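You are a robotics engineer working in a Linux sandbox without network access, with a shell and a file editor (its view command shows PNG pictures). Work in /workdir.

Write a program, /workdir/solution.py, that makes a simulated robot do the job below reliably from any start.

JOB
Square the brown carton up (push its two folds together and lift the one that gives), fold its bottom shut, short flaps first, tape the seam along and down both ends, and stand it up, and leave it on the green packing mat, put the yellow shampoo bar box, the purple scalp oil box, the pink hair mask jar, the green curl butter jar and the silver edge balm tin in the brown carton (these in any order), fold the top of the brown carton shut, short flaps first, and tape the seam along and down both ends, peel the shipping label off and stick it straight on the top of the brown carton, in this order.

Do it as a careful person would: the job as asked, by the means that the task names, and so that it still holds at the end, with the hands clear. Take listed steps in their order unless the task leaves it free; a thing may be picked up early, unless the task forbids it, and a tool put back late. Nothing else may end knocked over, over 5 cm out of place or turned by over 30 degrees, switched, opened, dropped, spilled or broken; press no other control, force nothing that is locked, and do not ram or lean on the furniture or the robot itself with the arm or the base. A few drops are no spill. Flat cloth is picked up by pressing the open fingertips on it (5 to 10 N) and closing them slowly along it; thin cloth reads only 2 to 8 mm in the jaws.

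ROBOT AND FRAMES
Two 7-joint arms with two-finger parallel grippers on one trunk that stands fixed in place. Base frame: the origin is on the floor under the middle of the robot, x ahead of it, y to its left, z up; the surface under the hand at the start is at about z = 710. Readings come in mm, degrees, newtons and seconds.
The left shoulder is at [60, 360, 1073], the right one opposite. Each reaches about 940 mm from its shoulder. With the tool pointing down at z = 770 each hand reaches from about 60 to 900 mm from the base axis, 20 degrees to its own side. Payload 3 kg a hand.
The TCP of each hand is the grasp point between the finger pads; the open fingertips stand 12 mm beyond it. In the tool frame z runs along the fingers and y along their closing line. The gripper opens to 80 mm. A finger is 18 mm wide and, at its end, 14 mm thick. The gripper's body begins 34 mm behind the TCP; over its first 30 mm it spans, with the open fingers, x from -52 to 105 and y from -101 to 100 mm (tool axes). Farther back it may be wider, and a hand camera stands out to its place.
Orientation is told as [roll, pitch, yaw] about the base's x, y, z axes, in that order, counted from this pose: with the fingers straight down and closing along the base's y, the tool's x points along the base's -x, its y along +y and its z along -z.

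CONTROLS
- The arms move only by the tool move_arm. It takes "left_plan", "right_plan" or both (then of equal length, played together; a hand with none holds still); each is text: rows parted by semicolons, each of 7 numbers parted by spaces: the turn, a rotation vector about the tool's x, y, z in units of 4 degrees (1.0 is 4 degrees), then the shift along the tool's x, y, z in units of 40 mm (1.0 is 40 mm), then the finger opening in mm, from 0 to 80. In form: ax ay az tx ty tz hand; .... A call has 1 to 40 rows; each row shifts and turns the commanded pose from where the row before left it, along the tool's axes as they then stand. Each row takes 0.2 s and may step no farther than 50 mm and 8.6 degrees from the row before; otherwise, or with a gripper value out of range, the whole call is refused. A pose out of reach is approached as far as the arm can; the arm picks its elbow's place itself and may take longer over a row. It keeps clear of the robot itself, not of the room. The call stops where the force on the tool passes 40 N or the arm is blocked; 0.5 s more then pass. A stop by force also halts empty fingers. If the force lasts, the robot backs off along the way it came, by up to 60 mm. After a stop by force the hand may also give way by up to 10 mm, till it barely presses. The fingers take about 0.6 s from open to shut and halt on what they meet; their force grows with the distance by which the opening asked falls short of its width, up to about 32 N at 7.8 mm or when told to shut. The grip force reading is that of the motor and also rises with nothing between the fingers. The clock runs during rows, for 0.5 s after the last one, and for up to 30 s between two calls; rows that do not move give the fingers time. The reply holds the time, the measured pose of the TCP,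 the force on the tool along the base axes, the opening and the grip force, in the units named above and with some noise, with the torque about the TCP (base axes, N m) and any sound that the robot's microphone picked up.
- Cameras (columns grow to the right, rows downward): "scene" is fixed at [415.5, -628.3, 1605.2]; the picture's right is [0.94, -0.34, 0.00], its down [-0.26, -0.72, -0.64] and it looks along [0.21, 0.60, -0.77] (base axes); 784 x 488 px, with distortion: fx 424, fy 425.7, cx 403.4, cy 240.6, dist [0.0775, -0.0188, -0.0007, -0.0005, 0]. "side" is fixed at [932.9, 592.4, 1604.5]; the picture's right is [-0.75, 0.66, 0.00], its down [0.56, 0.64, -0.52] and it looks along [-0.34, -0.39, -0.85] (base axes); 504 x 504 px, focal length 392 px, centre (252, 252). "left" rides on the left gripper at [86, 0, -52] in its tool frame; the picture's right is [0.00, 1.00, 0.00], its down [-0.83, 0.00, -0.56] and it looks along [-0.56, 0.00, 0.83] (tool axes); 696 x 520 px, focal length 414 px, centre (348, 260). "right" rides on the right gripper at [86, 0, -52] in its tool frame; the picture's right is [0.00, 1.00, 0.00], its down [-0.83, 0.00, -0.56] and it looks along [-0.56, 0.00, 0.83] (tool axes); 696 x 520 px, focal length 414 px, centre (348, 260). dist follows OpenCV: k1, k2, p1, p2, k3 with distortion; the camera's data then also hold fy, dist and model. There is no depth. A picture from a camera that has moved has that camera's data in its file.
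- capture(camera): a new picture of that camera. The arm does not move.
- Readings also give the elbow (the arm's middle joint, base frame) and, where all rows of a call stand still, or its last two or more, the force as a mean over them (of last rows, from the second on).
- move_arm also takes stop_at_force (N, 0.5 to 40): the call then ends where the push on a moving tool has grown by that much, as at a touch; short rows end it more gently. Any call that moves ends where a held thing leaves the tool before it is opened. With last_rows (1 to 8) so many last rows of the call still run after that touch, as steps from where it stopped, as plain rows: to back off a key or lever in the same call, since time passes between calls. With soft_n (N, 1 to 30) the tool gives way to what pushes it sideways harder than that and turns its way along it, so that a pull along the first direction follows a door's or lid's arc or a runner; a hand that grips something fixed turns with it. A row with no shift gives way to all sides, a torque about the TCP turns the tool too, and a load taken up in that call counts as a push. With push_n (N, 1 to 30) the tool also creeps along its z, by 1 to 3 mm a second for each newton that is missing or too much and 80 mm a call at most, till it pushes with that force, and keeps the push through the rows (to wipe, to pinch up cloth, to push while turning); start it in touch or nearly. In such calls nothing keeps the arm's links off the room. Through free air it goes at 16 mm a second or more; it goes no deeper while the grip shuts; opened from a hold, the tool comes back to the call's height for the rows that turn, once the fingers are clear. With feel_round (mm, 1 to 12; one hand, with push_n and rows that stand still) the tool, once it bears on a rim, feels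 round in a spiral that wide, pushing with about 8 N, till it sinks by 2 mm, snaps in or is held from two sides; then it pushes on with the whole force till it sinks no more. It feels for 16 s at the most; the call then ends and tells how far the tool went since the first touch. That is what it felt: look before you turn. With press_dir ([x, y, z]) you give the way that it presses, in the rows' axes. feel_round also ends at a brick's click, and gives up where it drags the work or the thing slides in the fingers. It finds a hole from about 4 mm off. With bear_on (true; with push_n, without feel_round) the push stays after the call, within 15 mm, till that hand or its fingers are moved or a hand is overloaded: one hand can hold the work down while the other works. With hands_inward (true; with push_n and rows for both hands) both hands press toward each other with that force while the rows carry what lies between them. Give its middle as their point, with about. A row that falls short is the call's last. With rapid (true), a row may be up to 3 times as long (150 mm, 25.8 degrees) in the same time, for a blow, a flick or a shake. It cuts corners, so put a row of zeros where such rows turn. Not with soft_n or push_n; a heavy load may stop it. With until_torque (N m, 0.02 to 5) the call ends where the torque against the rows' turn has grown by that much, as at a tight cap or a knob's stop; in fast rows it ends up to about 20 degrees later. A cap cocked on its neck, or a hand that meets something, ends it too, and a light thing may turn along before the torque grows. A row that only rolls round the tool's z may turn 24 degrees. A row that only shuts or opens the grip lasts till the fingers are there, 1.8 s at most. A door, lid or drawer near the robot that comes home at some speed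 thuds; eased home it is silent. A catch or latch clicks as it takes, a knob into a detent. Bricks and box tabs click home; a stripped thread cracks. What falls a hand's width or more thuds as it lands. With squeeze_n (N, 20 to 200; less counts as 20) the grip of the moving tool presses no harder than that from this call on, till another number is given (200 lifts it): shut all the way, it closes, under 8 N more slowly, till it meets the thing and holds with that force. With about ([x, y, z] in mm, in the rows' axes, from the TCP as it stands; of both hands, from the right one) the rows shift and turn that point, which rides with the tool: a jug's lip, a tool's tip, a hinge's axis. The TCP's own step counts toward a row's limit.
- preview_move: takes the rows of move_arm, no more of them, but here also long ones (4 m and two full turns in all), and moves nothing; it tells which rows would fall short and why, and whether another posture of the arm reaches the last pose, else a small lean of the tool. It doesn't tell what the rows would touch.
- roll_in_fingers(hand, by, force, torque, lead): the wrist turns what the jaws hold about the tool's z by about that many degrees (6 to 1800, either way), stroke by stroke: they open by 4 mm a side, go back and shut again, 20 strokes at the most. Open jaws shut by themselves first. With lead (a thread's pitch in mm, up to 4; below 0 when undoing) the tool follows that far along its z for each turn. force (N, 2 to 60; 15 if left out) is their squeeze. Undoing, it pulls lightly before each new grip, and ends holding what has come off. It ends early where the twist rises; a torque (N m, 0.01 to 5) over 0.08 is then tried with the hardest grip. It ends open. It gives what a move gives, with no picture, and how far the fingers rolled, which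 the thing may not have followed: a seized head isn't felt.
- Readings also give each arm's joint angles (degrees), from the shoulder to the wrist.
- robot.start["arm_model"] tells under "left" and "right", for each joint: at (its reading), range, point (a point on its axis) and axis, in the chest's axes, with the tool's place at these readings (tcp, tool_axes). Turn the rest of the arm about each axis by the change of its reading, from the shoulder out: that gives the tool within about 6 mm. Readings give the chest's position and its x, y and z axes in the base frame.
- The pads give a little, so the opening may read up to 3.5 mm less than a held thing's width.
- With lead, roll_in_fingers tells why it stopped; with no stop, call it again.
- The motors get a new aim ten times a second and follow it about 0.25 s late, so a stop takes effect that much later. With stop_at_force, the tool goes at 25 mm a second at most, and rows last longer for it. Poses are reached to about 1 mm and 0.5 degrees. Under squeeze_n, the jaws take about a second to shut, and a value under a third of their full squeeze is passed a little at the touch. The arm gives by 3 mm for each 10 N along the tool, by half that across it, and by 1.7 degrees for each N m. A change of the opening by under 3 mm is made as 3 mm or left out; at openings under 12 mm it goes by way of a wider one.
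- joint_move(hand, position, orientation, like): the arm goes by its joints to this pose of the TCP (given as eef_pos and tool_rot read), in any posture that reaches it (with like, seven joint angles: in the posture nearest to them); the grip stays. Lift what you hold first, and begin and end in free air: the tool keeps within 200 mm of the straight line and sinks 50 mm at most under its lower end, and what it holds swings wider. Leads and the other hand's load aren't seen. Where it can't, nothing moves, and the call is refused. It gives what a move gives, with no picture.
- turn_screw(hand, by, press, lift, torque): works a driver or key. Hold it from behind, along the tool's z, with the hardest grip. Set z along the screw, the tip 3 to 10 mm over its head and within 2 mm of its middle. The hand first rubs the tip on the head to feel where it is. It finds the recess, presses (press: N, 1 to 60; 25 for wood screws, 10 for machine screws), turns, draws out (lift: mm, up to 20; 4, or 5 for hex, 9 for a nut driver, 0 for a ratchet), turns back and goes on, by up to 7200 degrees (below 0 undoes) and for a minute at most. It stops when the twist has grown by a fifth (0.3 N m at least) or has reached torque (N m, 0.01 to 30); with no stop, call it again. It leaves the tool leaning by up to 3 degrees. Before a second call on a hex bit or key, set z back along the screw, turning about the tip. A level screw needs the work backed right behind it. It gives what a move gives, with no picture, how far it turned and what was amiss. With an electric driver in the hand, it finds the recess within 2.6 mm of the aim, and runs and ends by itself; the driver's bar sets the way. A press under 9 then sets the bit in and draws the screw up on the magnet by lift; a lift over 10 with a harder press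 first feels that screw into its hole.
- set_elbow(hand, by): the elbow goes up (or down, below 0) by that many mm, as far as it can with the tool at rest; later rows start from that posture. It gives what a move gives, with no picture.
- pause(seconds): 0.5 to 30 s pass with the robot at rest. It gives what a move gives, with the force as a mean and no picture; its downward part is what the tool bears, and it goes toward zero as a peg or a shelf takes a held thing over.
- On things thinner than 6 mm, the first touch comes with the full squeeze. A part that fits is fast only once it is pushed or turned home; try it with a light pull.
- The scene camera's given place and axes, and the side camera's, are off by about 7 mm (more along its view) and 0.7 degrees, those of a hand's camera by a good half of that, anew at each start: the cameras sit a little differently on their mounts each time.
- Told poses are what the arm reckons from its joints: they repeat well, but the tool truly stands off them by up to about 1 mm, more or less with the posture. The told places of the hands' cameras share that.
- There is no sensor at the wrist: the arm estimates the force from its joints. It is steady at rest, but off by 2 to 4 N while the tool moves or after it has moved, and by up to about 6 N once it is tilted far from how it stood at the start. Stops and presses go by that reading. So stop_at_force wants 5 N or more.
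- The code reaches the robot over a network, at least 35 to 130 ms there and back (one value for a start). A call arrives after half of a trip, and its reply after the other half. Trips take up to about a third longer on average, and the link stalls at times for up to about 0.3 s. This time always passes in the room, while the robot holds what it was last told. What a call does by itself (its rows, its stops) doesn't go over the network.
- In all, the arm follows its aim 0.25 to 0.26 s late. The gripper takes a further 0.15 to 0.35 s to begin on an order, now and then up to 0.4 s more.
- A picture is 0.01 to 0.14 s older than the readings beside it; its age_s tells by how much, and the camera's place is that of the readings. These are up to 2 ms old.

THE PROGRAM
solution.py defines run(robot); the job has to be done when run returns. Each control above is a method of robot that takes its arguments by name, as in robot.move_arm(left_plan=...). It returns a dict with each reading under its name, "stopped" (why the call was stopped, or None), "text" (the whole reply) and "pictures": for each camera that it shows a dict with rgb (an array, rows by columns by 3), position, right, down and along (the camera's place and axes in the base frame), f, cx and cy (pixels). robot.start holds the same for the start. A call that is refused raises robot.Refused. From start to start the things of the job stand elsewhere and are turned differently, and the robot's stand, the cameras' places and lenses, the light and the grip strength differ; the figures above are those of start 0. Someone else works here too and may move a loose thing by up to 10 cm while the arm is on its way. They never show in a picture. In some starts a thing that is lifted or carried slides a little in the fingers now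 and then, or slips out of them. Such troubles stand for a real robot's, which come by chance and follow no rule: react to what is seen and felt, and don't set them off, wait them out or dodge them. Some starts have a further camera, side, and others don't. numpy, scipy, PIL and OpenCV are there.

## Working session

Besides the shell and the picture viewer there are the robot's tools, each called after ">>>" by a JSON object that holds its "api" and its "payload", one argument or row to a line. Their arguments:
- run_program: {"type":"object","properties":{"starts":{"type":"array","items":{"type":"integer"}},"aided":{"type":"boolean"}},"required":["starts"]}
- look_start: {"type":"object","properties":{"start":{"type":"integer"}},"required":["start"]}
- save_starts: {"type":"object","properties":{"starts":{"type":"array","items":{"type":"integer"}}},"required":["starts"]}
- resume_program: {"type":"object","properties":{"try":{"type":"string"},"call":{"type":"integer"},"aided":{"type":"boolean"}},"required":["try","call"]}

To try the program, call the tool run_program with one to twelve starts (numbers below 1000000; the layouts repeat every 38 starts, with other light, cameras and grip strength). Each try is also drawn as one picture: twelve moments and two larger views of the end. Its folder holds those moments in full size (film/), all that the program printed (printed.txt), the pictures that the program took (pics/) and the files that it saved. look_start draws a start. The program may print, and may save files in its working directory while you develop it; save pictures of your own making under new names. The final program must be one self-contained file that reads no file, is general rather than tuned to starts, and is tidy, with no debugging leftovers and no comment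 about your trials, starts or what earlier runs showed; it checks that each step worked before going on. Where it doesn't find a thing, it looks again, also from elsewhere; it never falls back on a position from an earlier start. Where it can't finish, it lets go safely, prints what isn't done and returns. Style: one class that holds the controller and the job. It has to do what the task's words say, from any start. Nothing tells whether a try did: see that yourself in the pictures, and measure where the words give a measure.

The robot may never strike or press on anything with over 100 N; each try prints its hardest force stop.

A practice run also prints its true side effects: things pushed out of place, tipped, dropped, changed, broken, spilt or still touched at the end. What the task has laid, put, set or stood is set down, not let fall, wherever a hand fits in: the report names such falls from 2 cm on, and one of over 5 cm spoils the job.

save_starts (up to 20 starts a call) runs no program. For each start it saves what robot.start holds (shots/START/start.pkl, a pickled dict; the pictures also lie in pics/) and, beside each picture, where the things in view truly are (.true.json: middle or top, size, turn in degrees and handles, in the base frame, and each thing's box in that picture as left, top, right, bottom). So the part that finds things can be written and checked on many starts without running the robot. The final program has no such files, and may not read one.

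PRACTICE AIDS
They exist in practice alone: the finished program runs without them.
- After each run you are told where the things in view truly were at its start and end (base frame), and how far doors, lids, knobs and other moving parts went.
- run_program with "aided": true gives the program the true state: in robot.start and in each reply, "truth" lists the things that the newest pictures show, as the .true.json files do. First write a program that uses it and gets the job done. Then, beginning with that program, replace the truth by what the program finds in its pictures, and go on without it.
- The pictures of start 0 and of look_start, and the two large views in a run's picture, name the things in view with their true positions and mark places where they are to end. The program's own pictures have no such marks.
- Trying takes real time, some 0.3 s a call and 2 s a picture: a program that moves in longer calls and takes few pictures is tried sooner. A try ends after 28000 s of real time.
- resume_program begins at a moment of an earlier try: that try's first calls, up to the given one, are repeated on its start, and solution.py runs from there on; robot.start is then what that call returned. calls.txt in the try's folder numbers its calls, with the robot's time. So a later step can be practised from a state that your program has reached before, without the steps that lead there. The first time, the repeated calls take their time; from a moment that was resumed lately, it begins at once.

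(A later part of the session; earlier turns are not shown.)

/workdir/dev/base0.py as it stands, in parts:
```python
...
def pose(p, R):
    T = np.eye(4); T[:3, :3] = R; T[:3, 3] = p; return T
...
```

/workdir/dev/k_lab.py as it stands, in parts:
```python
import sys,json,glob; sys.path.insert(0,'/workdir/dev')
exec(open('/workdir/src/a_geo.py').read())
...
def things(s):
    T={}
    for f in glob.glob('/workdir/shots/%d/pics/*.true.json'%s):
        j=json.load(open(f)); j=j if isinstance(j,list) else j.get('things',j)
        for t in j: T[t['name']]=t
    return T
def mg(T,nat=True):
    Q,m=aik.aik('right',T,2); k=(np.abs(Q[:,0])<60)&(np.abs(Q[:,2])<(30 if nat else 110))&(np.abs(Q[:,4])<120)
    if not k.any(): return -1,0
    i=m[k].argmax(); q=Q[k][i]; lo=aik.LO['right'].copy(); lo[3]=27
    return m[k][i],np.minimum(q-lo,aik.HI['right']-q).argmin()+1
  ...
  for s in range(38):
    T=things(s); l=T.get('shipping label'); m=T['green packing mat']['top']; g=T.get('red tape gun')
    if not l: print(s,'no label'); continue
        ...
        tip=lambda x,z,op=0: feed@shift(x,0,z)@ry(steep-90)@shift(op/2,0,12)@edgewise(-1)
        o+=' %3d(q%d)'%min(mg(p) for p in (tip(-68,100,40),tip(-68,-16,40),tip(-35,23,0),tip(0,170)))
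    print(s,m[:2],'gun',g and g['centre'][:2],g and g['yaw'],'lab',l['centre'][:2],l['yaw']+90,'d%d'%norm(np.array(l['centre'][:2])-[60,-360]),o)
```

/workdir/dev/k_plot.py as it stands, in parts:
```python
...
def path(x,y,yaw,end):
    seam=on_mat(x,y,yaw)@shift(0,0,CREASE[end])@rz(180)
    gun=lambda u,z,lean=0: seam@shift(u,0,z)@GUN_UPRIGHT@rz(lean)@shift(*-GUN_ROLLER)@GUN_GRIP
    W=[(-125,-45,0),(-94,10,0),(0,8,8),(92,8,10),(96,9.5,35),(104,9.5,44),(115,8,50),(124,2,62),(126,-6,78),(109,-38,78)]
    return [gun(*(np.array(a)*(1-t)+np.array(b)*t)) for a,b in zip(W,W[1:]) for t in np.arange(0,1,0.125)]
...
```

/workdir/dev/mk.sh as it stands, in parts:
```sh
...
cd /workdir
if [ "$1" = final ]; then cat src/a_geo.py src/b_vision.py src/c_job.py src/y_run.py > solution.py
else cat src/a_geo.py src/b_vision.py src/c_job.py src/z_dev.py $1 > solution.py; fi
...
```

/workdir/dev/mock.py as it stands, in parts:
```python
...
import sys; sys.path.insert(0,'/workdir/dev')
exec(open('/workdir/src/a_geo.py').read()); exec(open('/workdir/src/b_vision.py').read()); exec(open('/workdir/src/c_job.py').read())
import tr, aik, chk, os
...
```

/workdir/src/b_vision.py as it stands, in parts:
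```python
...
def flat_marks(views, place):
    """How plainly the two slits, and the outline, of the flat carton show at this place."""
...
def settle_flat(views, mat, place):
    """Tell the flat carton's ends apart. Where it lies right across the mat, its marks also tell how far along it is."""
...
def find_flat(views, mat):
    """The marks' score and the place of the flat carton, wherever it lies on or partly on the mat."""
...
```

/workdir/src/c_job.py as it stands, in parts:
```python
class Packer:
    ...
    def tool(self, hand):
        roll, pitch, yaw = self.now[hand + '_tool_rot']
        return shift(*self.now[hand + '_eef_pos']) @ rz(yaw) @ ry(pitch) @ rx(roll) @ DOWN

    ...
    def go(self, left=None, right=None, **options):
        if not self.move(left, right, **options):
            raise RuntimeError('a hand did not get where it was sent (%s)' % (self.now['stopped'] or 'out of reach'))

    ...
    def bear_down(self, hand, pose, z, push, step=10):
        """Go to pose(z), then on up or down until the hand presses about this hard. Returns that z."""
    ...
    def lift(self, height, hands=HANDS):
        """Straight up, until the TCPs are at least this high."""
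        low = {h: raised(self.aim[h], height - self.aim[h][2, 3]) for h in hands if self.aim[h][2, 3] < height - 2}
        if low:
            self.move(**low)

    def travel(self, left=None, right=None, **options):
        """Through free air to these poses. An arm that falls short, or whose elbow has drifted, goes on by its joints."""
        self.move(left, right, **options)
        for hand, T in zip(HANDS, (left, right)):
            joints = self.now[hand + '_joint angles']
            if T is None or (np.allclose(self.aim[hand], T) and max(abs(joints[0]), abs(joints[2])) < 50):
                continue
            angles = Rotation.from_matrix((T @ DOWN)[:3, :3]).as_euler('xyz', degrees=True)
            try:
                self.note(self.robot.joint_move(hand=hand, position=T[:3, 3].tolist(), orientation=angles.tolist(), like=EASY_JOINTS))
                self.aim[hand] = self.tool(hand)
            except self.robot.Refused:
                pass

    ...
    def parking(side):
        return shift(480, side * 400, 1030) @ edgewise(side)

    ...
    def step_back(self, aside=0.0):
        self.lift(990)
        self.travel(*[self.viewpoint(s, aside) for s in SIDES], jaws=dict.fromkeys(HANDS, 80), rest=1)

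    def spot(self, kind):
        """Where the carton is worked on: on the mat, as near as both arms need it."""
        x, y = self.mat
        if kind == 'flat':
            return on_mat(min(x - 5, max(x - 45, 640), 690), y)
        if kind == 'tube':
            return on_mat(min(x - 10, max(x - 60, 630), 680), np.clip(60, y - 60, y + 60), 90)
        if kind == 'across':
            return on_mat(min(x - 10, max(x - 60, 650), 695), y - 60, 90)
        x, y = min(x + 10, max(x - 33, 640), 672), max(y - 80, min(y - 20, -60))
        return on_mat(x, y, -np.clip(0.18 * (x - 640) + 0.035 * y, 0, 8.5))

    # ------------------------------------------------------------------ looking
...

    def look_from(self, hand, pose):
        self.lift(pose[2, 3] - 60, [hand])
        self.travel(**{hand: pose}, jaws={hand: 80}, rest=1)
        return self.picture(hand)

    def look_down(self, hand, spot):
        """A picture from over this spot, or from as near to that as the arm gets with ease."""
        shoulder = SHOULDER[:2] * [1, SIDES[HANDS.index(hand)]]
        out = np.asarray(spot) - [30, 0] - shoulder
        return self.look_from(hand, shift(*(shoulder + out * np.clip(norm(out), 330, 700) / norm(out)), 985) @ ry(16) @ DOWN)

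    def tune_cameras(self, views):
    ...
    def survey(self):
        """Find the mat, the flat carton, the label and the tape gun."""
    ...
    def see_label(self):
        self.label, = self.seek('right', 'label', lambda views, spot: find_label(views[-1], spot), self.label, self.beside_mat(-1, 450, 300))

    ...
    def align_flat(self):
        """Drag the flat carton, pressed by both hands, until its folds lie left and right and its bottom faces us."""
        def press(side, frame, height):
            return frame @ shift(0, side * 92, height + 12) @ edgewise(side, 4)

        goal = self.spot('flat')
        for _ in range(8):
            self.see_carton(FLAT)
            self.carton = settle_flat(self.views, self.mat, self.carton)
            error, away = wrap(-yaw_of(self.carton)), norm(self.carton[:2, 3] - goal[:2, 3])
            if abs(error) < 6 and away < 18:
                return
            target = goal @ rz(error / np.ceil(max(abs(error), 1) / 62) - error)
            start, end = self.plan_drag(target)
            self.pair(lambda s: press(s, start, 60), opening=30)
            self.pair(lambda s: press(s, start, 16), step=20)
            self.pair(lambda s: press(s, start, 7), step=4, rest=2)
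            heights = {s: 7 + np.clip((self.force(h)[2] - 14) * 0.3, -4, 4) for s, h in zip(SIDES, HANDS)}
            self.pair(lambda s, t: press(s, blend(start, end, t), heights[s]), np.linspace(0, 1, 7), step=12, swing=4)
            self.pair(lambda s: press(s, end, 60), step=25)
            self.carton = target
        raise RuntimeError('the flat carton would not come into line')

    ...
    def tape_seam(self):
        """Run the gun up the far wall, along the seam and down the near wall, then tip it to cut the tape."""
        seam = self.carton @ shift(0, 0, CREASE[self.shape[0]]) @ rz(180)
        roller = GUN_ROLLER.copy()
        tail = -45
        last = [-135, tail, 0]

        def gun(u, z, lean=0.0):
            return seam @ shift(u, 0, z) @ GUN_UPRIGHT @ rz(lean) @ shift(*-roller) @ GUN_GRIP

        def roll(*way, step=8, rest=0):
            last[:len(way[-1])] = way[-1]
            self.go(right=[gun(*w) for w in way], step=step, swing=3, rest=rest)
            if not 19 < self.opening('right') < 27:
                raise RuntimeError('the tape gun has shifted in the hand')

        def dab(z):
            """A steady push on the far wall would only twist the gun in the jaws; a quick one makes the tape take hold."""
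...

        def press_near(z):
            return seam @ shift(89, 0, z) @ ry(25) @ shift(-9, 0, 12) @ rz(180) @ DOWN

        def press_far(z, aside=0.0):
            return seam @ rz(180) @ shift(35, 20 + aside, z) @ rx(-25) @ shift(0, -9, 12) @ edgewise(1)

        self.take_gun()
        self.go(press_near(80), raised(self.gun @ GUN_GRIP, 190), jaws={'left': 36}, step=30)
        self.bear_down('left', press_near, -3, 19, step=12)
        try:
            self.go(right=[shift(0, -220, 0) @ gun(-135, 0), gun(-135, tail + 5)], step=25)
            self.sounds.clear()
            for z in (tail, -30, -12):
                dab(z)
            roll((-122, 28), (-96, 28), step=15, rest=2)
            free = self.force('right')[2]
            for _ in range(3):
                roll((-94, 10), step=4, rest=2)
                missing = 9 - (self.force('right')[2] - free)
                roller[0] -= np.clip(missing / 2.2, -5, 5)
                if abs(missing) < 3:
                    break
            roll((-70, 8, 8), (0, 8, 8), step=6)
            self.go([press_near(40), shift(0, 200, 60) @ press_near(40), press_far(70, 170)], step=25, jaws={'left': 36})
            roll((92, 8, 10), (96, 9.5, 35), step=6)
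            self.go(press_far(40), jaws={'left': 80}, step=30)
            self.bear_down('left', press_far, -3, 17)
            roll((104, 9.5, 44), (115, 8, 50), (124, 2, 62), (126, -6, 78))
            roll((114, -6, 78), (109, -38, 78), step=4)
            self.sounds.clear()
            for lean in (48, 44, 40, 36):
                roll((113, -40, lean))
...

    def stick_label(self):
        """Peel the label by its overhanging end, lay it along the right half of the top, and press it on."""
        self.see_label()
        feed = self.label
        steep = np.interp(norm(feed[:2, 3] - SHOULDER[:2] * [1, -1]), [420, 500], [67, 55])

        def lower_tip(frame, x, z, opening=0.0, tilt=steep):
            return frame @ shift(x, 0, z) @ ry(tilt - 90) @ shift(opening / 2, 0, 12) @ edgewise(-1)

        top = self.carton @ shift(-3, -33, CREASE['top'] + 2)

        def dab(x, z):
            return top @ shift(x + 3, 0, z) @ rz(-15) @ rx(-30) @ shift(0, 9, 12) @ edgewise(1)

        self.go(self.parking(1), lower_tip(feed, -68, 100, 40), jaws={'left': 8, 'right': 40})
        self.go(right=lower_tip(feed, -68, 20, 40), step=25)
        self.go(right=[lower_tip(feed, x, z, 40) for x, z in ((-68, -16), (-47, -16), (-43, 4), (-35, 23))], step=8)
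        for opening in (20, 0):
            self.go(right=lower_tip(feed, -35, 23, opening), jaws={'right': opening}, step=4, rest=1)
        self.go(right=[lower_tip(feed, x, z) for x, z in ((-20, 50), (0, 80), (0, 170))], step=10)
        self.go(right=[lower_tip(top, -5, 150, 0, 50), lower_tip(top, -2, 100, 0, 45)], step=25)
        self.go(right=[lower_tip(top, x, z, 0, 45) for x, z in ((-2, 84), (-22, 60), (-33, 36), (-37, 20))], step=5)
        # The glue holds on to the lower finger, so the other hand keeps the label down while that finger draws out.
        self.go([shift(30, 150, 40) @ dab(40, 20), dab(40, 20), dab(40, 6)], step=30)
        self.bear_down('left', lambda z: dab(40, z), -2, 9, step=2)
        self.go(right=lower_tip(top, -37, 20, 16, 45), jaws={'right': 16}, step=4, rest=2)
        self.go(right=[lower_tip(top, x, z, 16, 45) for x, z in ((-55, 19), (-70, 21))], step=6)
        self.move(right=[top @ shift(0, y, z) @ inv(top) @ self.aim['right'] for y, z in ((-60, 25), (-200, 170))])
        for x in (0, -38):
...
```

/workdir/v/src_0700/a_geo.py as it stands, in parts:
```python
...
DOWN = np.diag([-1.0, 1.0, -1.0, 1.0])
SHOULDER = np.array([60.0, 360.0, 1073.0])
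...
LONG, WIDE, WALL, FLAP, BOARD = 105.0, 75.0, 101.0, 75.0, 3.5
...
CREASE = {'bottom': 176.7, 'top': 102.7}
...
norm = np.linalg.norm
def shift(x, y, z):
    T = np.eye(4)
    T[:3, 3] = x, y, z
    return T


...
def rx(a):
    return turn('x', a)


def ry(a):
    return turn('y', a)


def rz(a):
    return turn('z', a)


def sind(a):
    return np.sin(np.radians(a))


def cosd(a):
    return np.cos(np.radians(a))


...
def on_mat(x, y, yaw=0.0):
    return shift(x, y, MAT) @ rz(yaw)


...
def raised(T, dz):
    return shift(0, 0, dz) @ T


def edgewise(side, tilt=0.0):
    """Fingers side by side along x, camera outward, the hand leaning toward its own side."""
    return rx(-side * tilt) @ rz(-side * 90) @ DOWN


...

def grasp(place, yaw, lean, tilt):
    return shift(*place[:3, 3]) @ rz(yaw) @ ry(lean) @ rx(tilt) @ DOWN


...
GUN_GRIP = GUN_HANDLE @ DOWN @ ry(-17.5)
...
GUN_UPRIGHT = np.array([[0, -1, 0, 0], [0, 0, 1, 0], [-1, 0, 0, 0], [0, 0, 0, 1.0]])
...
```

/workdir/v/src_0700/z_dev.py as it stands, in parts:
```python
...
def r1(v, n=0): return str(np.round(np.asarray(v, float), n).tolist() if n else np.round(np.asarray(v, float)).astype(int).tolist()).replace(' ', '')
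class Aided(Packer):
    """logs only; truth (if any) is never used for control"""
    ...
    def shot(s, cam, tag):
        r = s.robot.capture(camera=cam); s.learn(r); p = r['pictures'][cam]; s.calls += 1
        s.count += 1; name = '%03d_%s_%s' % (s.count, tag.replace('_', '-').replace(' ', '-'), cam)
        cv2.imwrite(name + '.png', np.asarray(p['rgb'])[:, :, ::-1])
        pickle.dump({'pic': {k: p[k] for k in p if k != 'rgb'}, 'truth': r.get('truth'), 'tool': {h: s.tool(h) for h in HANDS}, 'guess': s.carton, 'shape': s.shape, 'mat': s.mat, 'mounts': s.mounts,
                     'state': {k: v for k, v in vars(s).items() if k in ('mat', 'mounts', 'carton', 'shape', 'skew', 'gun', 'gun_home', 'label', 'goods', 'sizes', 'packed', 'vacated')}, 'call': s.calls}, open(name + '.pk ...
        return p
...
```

```bash
cd /workdir; python - <<'EOF'
import re
p='src/c_job.py'; s=open(p).read()
def rep(a,b,n=1):
    global s
    assert s.count(a)==n,(a,s.count(a))
    s=s.replace(a,b)
# 1
rep("""            self.carton = settle_flat(self.views, self.mat, self.carton)
""","""            self.carton = settle_flat(self.views, self.mat, self.carton)
            if flat_marks(self.views, self.carton) < 0.9:
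                self.carton = find_flat(self.views, self.mat)[1]
""")
# 2
rep("""        self.go(press_near(80), raised(self.gun @ GUN_GRIP, 190), jaws={'left': 36}, step=30)
        self.bear_down('left', press_near, -3, 19, step=12)
""","""        self.go(press_near(80), raised(self.gun @ GUN_GRIP, 190), jaws={'left': 68}, step=30)
        # The fingers close in step with the flaps that they push down, or one of them would drag the carton aside.
        for a in (52, 56, 60, 65, 70, 76):
            self.go(press_near(55 * cosd(a) + BOARD * sind(a)), jaws={'left': 2 * (WIDE - 55 * sind(a) + BOARD * cosd(a))}, step=12)
        self.jaws['left'] = 40
        self.bear_down('left', press_near, -3, 19, step=12)
""")
rep("press_far(70, 170)], step=25, jaws={'left': 36})","press_far(70, 170)], step=25)")
# 3
rep("""        x, y = min(x + 10, max(x - 33, 640), 672), max(y - 80, min(y - 20, -60))
        return on_mat(x, y, -np.clip(0.18 * (x - 640) + 0.035 * y, 0, 8.5))
""","""        x, y = min(x + 10, max(x - 50, 640), 672), max(y - 80, min(y - 20, -60))
        place = on_mat(x, y, 1 - np.clip(0.12 * (x - 640) + 0.02 * y, 0, 6))
        # Folding the long flaps of the top one after the other turns the carton a little to the left.
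        return place @ shift(0, -6, 0) @ rz(-5) if self.shape[0] == 'top' else place
""")
rep("""        last = [-135, tail, 0]

        def gun(u, z, lean=0.0):
            return seam @ shift(u, 0, z) @ GUN_UPRIGHT""","""        last = [-135, tail, 0]
        slew = np.clip(0.05 * seam[1, 3], 0, 3)

        def gun(u, z, lean=0.0):
            return seam @ shift(u, 0, z) @ rz(slew * np.clip(u / LONG, -1, 1)) @ GUN_UPRIGHT""")
rep("def travel(self, left=None, right=None, **options):","def travel(self, left=None, right=None, drift=50, **options):")
rep("max(abs(joints[0]), abs(joints[2])) < 50):","abs(joints[0]) < 50 and abs(joints[2]) < drift):")
rep("""    def look_from(self, hand, pose):
        self.lift(pose[2, 3] - 60, [hand])
        self.travel(**{hand: pose}, jaws={hand: 80}, rest=1)""","""    def look_from(self, hand, pose, **options):
        self.lift(pose[2, 3] - 60, [hand])
        self.travel(**{hand: pose}, jaws={hand: 80}, rest=1, **options)""")
rep("""        return self.look_from(hand, shift(*(shoulder + out * np.clip(norm(out), 330, 700) / norm(out)), 985) @ ry(16) @ DOWN)
""","""        place = shoulder + out * np.clip(norm(out), 330, 700) / norm(out)
        return self.look_from(hand, shift(*place, 985) @ ry(16) @ DOWN, drift=15)
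""")
# 4
rep("""        steep = np.interp(norm(feed[:2, 3] - SHOULDER[:2] * [1, -1]), [420, 500], [67, 55])

        def lower_tip(frame, x, z, opening=0.0, tilt=steep):""","""
        def lower_tip(frame, x, z, opening=0.0, tilt=70.0):""")
rep("""lower_tip(feed, -68, 100, 40), jaws={'left': 8, 'right': 40})
        self.go(right=lower_tip(feed, -68, 20, 40), step=25)
        self.go(right=[lower_tip(feed, x, z, 40) for x, z in ((-68, -16), (-47, -16), (-43, 4), (-35, 23))], step=8)
        for opening in (20, 0):
            self.go(right=lower_tip(feed, -35, 23, opening), jaws={'right': opening}, step=4, rest=1)
""","""lower_tip(feed, -68, 100, 80), jaws={'left': 8, 'right': 80})
        self.go(right=lower_tip(feed, -68, 20, 80), step=25)
        scoop = (-68, -21), (-52, -21), (-52, -12), (-49.5, -1), (-43, 10), (-36, 17), (-30, 20)
        self.go(right=[lower_tip(feed, x, z, 80) for x, z in scoop], step=8)
        for opening in (60, 40, 20, 0):
            self.go(right=lower_tip(feed, *scoop[-1], opening), jaws={'right': opening}, step=4, rest=1)
""")
# 5
rep("return top @ shift(x + 3, 0, z) @ rz(-15) @ rx(-30) @ shift(0, 9, 12) @ edgewise(1)","return top @ shift(x + 3, 10, z) @ rz(-15) @ rx(-30) @ shift(0, -9, 12) @ edgewise(1)")
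open(p,'w').write(s)
EOF
cat > dev/k_lab2.py <<'EOF'
import sys; sys.path.insert(0,'/workdir/dev')
from k_lab import *
for s in range(38):
    T=things(s); l=T.get('shipping label')
    feed=shift(*l['centre'])@rz(l['yaw']+90)
    o=''
    for steep in (66,70,74):
        tip=lambda x,z,op=0: feed@shift(x,0,z)@ry(steep-90)@shift(op/2,0,12)@edgewise(-1)
        o+=' %3d(q%d)'%min(mg(p) for p in (tip(-68,100,80),tip(-68,-21,80),tip(-30,20,0),tip(0,170)))
    print(s,'d%d'%norm(np.array(l['centre'][:2])-[60,-360]),l['yaw']+90,o,end=' || ' if s%2==0 else '\n')
EOF
python dev/k_lab2.py
```

```text
0 d648 -5.0   42(q6)  46(q6)  49(q6) || 1 d594 -9.0   37(q4)  38(q4)  40(q4)
2 d551 -6.0   28(q4)  28(q4)  30(q4) || 3 d492 -2.0    9(q6)  16(q4)  18(q4)
4 d478 -1.0   11(q6)  17(q4)  18(q4) || 5 d659 12.0   42(q7)  49(q6)  53(q4)
6 d451 11.0   10(q6)  14(q4)  14(q4) || 7 d602 -7.0   38(q4)  39(q4)  41(q4)
8 d452 -1.0    5(q6)  11(q4)  13(q4) || 9 d558 0.0   27(q4)  28(q4)  31(q4)
10 d610 -2.0   35(q6)  40(q4)  42(q4) || 11 d582 2.0   33(q4)  34(q4)  36(q4)
12 d540 -8.0   24(q4)  25(q4)  27(q4) || 13 d530 12.0   24(q4)  24(q4)  26(q4)
14 d599 16.0   35(q6)  40(q7)  41(q4) || 15 d575 0.0   32(q4)  32(q4)  34(q4)
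16 d468 27.0   17(q6)  14(q6)  19(q4) || 17 d447 -14.0    4(q6)  10(q4)  11(q4)
18 d676 -15.0   49(q6)  52(q6)  54(q2) || 19 d568 1.0   31(q4)  32(q4)  34(q4)
20 d501 0.0   10(q6)  17(q4)  20(q4) || 21 d580 -2.0   34(q4)  35(q4)  37(q4)
22 d493 16.0   17(q6)  21(q4)  -1(q0) || 23 d516 -9.0   23(q4)  23(q4)  24(q4)
24 d514 12.0   24(q4)  24(q4)  25(q4) || 25 d552 -4.0   27(q4)  28(q4)  30(q4)
26 d515 3.0   16(q7)  20(q4)  22(q4) || 27 d535 -5.0   -1(q0)  -1(q0)  27(q4)
28 d421 -4.0    0(q6)   6(q4)   7(q4) || 29 d557 -1.0   29(q4)  29(q4)  31(q4)
30 d427 14.0   12(q4)  12(q4)  12(q4) || 31 d632 -16.0   43(q6)  46(q4)  47(q4)
32 d619 1.0   36(q6)  43(q4)  44(q4) || 33 d432 -21.0    5(q6)  10(q4)  10(q4)
34 d418 12.0    4(q6)   8(q4)   9(q4) || 35 d639 5.0   39(q6)  47(q4)  49(q4)
36 d575 9.0   29(q6)  33(q4)  35(q4) || 37 d616 -3.0   34(q6)  41(q4)  43(q4)
```

```bash
cd /workdir; for s in 114 121 130; do grep "stick_label\|label_is" runs/078_start$s/log.txt | cut -c1-190 | sed 's/\[[^]]*\] F\[[^]]*\] M\S* o\S* |/|/' | head -12; echo; done
```

```text
 954 #482 stick_label:1479   | [649,-411,906] F[0,1,-3] M-0.16 o39.8 C[644,-93,764] y178 t90 fbf=90 ftf=90 ltf=90 lw=87 rtf=90 
 955 #483 stick_label:1480   | [648,-410,827] F[1,1,-2] M-0.26 o39.8 C[644,-93,764] y178 t90 fbf=90 ftf=90 ltf=90 lw=87 rtf=90 
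 959 #484 stick_label:1481   | [682,-413,829] F[1,1,-3] M-0.11 o39.8 C[644,-93,764] y178 t90 fbf=90 ftf=90 lbf=90 ltf=90 lw=87 LAB[714,-418,801] y-95 t0 
 960 #485 stick_label:1483   | [674,-412,823] F[0,1,-3] M-0.35 o19.7 C[644,-93,764] y178 t90 fbf=90 ftf=90 lbf=90 ltf=90 lw=87 LAB[714,-418,801] y-95 t0 
 962 #486 stick_label:1483   | [666,-412,818] F[2,1,2] M-0.15 o0.1 C[644,-93,764] y178 t90 fbf=90 ftf=90 lbf=90 ltf=90 lw=87 LAB[715,-418,801] y-95 t0 
 966 #487 stick_label:1484   | [699,-414,965] F[1,1,-4] M-0.3 o0.1 C[644,-93,764] y178 t90 fbf=90 ftf=90 ltf=90 lw=87 rtf=90 LAB[727,-418,913] y-94 t63 
 970 #488 stick_label:1485   | [625,-48,926] F[1,1,-2] M-0.15 o0.1 C[644,-93,764] y178 t90 btf=90 ftf=90 ltf=90 lw=87 rtf=90 rw=87 LAB[660,-50,878] y-91 t
 976 #489 stick_label:1486   | [590,-46,846] F[2,0,-2] M-0.47 o0.1 C[644,-93,764] y178 t90 btf=90 fbf=90 ftf=90 ltf=90 rbf=90 rtf=90 rw=87 LAB[643,-49,831
 980 #490 stick_label:1488   | [589,-46,846] F[1,4,-6] M-0.33 o0.1 C[643,-92,764] y178 t90 btf=90 ftf=90 lbf=90 ltf=90 lw=87 rtf=90 rw=87 LAB[642,-49,830
 987 #494 stick_label:1490   | [595,-47,853] F[0,2,-5] M-0.51 o16.2 C[643,-93,764] y178 t90 btf=90 ftf=90 lbf=90 ltf=90 lw=87 rtf=90 rw=87 LAB[643,-49,8
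 989 #495 stick_label:1491   | [562,-46,853] F[2,1,-3] M-0.34 o16.2 C[643,-93,764] y178 t90 btf=90 ftf=90 lbf=90 ltf=90 lw=87 rtf=90 rw=87 LAB[637,-49,8
 991 #496 stick_label:1492   | [558,-246,1023] F[2,1,-3] M-0.13 o16.2 C[643,-93,764] y178 t90 btf=90 fbf=90 ftf=90 lbf=90 ltf=90 lw=87 rtf=90 LAB[637,-4

 760 #381 stick_label:1479   | [604,-336,906] F[0,2,2] M0.18 o39.9 C[661,-40,764] y177 t90 fbf=90 ftf=90 ltf=90 rtf=90 rw=88 
 762 #382 stick_label:1480   | [605,-336,826] F[-1,2,2] M0.19 o39.9 C[661,-40,764] y177 t90 fbf=90 ftf=90 ltf=90 rtf=90 rw=88 
 765 #383 stick_label:1481   | [637,-340,829] F[0,2,0] M0.3 o39.9 C[661,-40,764] y177 t90 fbf=90 ftf=90 ltf=90 rtf=90 rw=88 LAB[670,-342,801] y-97 t0 
 767 #384 stick_label:1483   | [629,-339,823] F[0,0,1] M0.37 o20.1 C[661,-40,764] y177 t90 fbf=90 ftf=90 ltf=90 rtf=90 rw=88 LAB[670,-342,801] y-97 t0 
 768 #385 stick_label:1483   | [621,-338,818] F[-1,2,1] M0.03 o0.4 C[661,-40,764] y177 t90 fbf=90 ftf=90 ltf=90 rtf=90 rw=88 LAB[671,-342,801] y-97 t0 
 772 #386 stick_label:1484   | [655,-342,964] F[-1,1,1] M0.18 o0.4 C[661,-40,764] y177 t90 btf=90 fbf=90 ftf=90 ltf=90 rtf=90 LAB[683,-344,913] y-97 t63 
 776 #387 stick_label:1485   | [645,6,925] F[-1,1,2] M0.3 o0.4 C[661,-40,764] y177 t90 btf=90 ftf=90 ltf=90 lw=88 rtf=90 rw=88 LAB[680,5,878] y-93 t56 
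 781 #388 stick_label:1486   | [610,7,846] F[0,-1,3] M0.21 o0.4 C[661,-40,764] y177 t90 btf=90 fbf=90 ftf=90 ltf=90 rbf=90 rtf=90 rw=88 LAB[663,5,831] y-9
 785 #389 stick_label:1488   | [610,6,846] F[1,0,0] M0.03 o0.4 C[661,-40,764] y178 t90 btf=90 ftf=90 lbf=90 ltf=90 lw=88 rtf=90 rw=88 LAB[663,5,831] y-93 t2
 791 #393 stick_label:1490   | [615,6,852] F[0,0,1] M0.2 o16.3 C[662,-40,764] y178 t90 btf=90 ftf=90 lbf=90 ltf=90 lw=88 rtf=90 rw=88 LAB[664,5,830] y-93 t
 793 #394 stick_label:1491   | [583,8,852] F[0,2,0] M0.08 o16.3 C[662,-40,764] y178 t90 btf=90 ftf=90 lbf=90 ltf=90 lw=88 rtf=90 rw=88 LAB[659,6,818] y-93 
 795 #395 stick_label:1492   | [572,-192,1022] F[-1,1,2] M0.26 o16.3 C[662,-40,764] y178 t90 btf=90 fbf=90 ftf=90 lbf=90 ltf=90 lw=88 rtf=90 LAB[659,6,818]

 794 #393 stick_label:1479   | [475,-436,905] F[1,1,0] M-0.09 o39.9 C[655,-103,764] y-175 t90 ftf=90 rtf=90 rw=89 
 795 #394 stick_label:1480   | [475,-436,826] F[0,2,1] M-0.02 o39.9 C[655,-103,764] y-175 t90 fbf=90 ftf=90 rbf=90 rtf=90 rw=89 
 799 #395 stick_label:1481   | [504,-421,828] F[-1,0,0] M-0.12 o39.9 C[655,-103,764] y-175 t90 fbf=90 ftf=90 rbf=90 rtf=90 rw=89 LAB[532,-406,801] y-63 t
 800 #396 stick_label:1483   | [497,-425,823] F[0,1,1] M-0.03 o19.9 C[655,-103,764] y-175 t90 fbf=90 ftf=90 rbf=90 rtf=90 rw=89 LAB[533,-406,801] y-63 t0
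 802 #397 stick_label:1483   | [490,-428,819] F[1,4,3] M-0.27 o0.1 C[655,-103,764] y-175 t90 fbf=90 ftf=90 rbf=90 rtf=90 rw=89 LAB[532,-407,801] y-63 t20
 806 #398 stick_label:1484   | [520,-413,965] F[-1,1,-2] M-0.34 o0.1 C[655,-103,764] y-175 t90 fbf=90 ftf=90 rtf=90 rw=89 LAB[542,-401,911] y-63 t66 
 810 #399 stick_label:1485   | [634,-59,926] F[1,4,1] M0.09 o0.1 C[655,-103,764] y-175 t90 btf=90 ftf=90 ltf=90 lw=89 rtf=90 rw=89 LAB[670,-55,879] y-8
 815 #400 stick_label:1486   | [599,-62,846] F[3,3,0] M-0.12 o0.1 C[655,-103,764] y-175 t90 btf=90 fbf=90 ftf=90 ltf=90 rbf=90 rtf=90 rw=89 LAB[652,-57
 820 #401 stick_label:1488   | [599,-62,846] F[2,2,-2] M-0.03 o0.1 C[655,-103,764] y-175 t90 btf=90 ftf=90 lbf=90 ltf=90 lw=89 rtf=90 rw=89 LAB[652,-57,83
 824 #404 stick_label:1490   | [604,-62,852] F[0,2,-1] M-0.2 o16.2 C[655,-103,764] y-175 t90 btf=90 ftf=90 lbf=90 ltf=90 lw=89 rtf=90 rw=89 LAB[653,-57,8
 826 #405 stick_label:1491   | [572,-64,853] F[1,0,-2] M-0.11 o16.2 C[655,-103,764] y-175 t90 btf=90 ftf=90 lbf=90 ltf=90 lw=89 rtf=90 rw=89 LAB[647,-57,
 829 #406 stick_label:1492   | [590,-264,1022] F[1,2,0] M0.02 o16.2 C[655,-103,764] y-175 t90 btf=90 ftf=90 lbf=90 ltf=90 lw=89 rtf=90 LAB[647,-57,818] y
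```

```bash
cd /workdir; python - <<'EOF'
p='src/c_job.py'; s=open(p).read()
a=s.index("    def stick_label(self):"); b=s.index("        self.go(right=[lower_tip(top, -5, 150, 0, 50)")
s=s[:a]+'''    def peel_label(self):
        """Scoop the overhanging end of the label up between the open fingers, pinch it, and draw the label off."""
        self.see_label()
        scoop = (-68, -21), (-52, -21), (-52, -12), (-49.5, -1), (-43, 10), (-36, 17), (-30, 20)
        self.go(self.parking(1), lower_tip(self.label, -68, 100, 80), jaws={'left': 8, 'right': 80})
        self.go(right=lower_tip(self.label, -68, 20, 80), step=25)
        self.go(right=[lower_tip(self.label, x, z, 80) for x, z in scoop], step=8)
        for opening in (60, 40, 20, 0):
            self.go(right=lower_tip(self.label, *scoop[-1], opening), jaws={'right': opening}, step=4, rest=1)
        self.go(right=[lower_tip(self.label, x, z) for x, z in ((-20, 50), (0, 80), (0, 170))], step=10)

    def stick_label(self):
        """Lay the label along the right half of the top, and press it on."""
        top = self.carton @ shift(-3, -33, CREASE['top'] + 2)

        def dab(x, z):
            return top @ shift(x + 3, 10, z) @ rz(-15) @ rx(-30) @ shift(0, -9, 12) @ edgewise(1)

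        self.peel_label()
'''+s[b:]
open(p,'w').write(s)
p='src/a_geo.py'; s=open(p).read()
s=s.replace('''def grasp(place, yaw, lean, tilt):''','''def lower_tip(frame, x, z, opening=0.0, slope=70.0):
    """The right hand sloping down along the frame's x, with the tip of its lower finger at this place."""
    return frame @ shift(x, 0, z) @ ry(slope - 90) @ shift(opening / 2, 0, 12) @ edgewise(-1)


def grasp(place, yaw, lean, tilt):''')
open(p,'w').write(s)
EOF
cat > dev/x3.py <<'EOF'

def run(robot):
    b = Aided(robot)
    b.survey(); b.step_back()
    try:
        b.peel_label()
    except RuntimeError as e:
        print('TROUBLE', e)
    print('q', b.now['right_joint angles'])
    b.shot('right', 'peeled')
    top = on_mat(630, -20) @ shift(-3, -33, CREASE['top'] + 2)
    b.go(right=[lower_tip(top, -5, 150, 0, 50)], step=25)
    b.shot('right', 'carried'); b.shot('scene', 'carried')
    t = b.known['shipping label']
    print('rel', r1(np.array(t['centre']) - b.tool('right')[:3, 3]), t['yaw'], t['tilt'], b.opening('right'))
EOF
dev/mk.sh dev/x3.py
```

```text
(no output)
```

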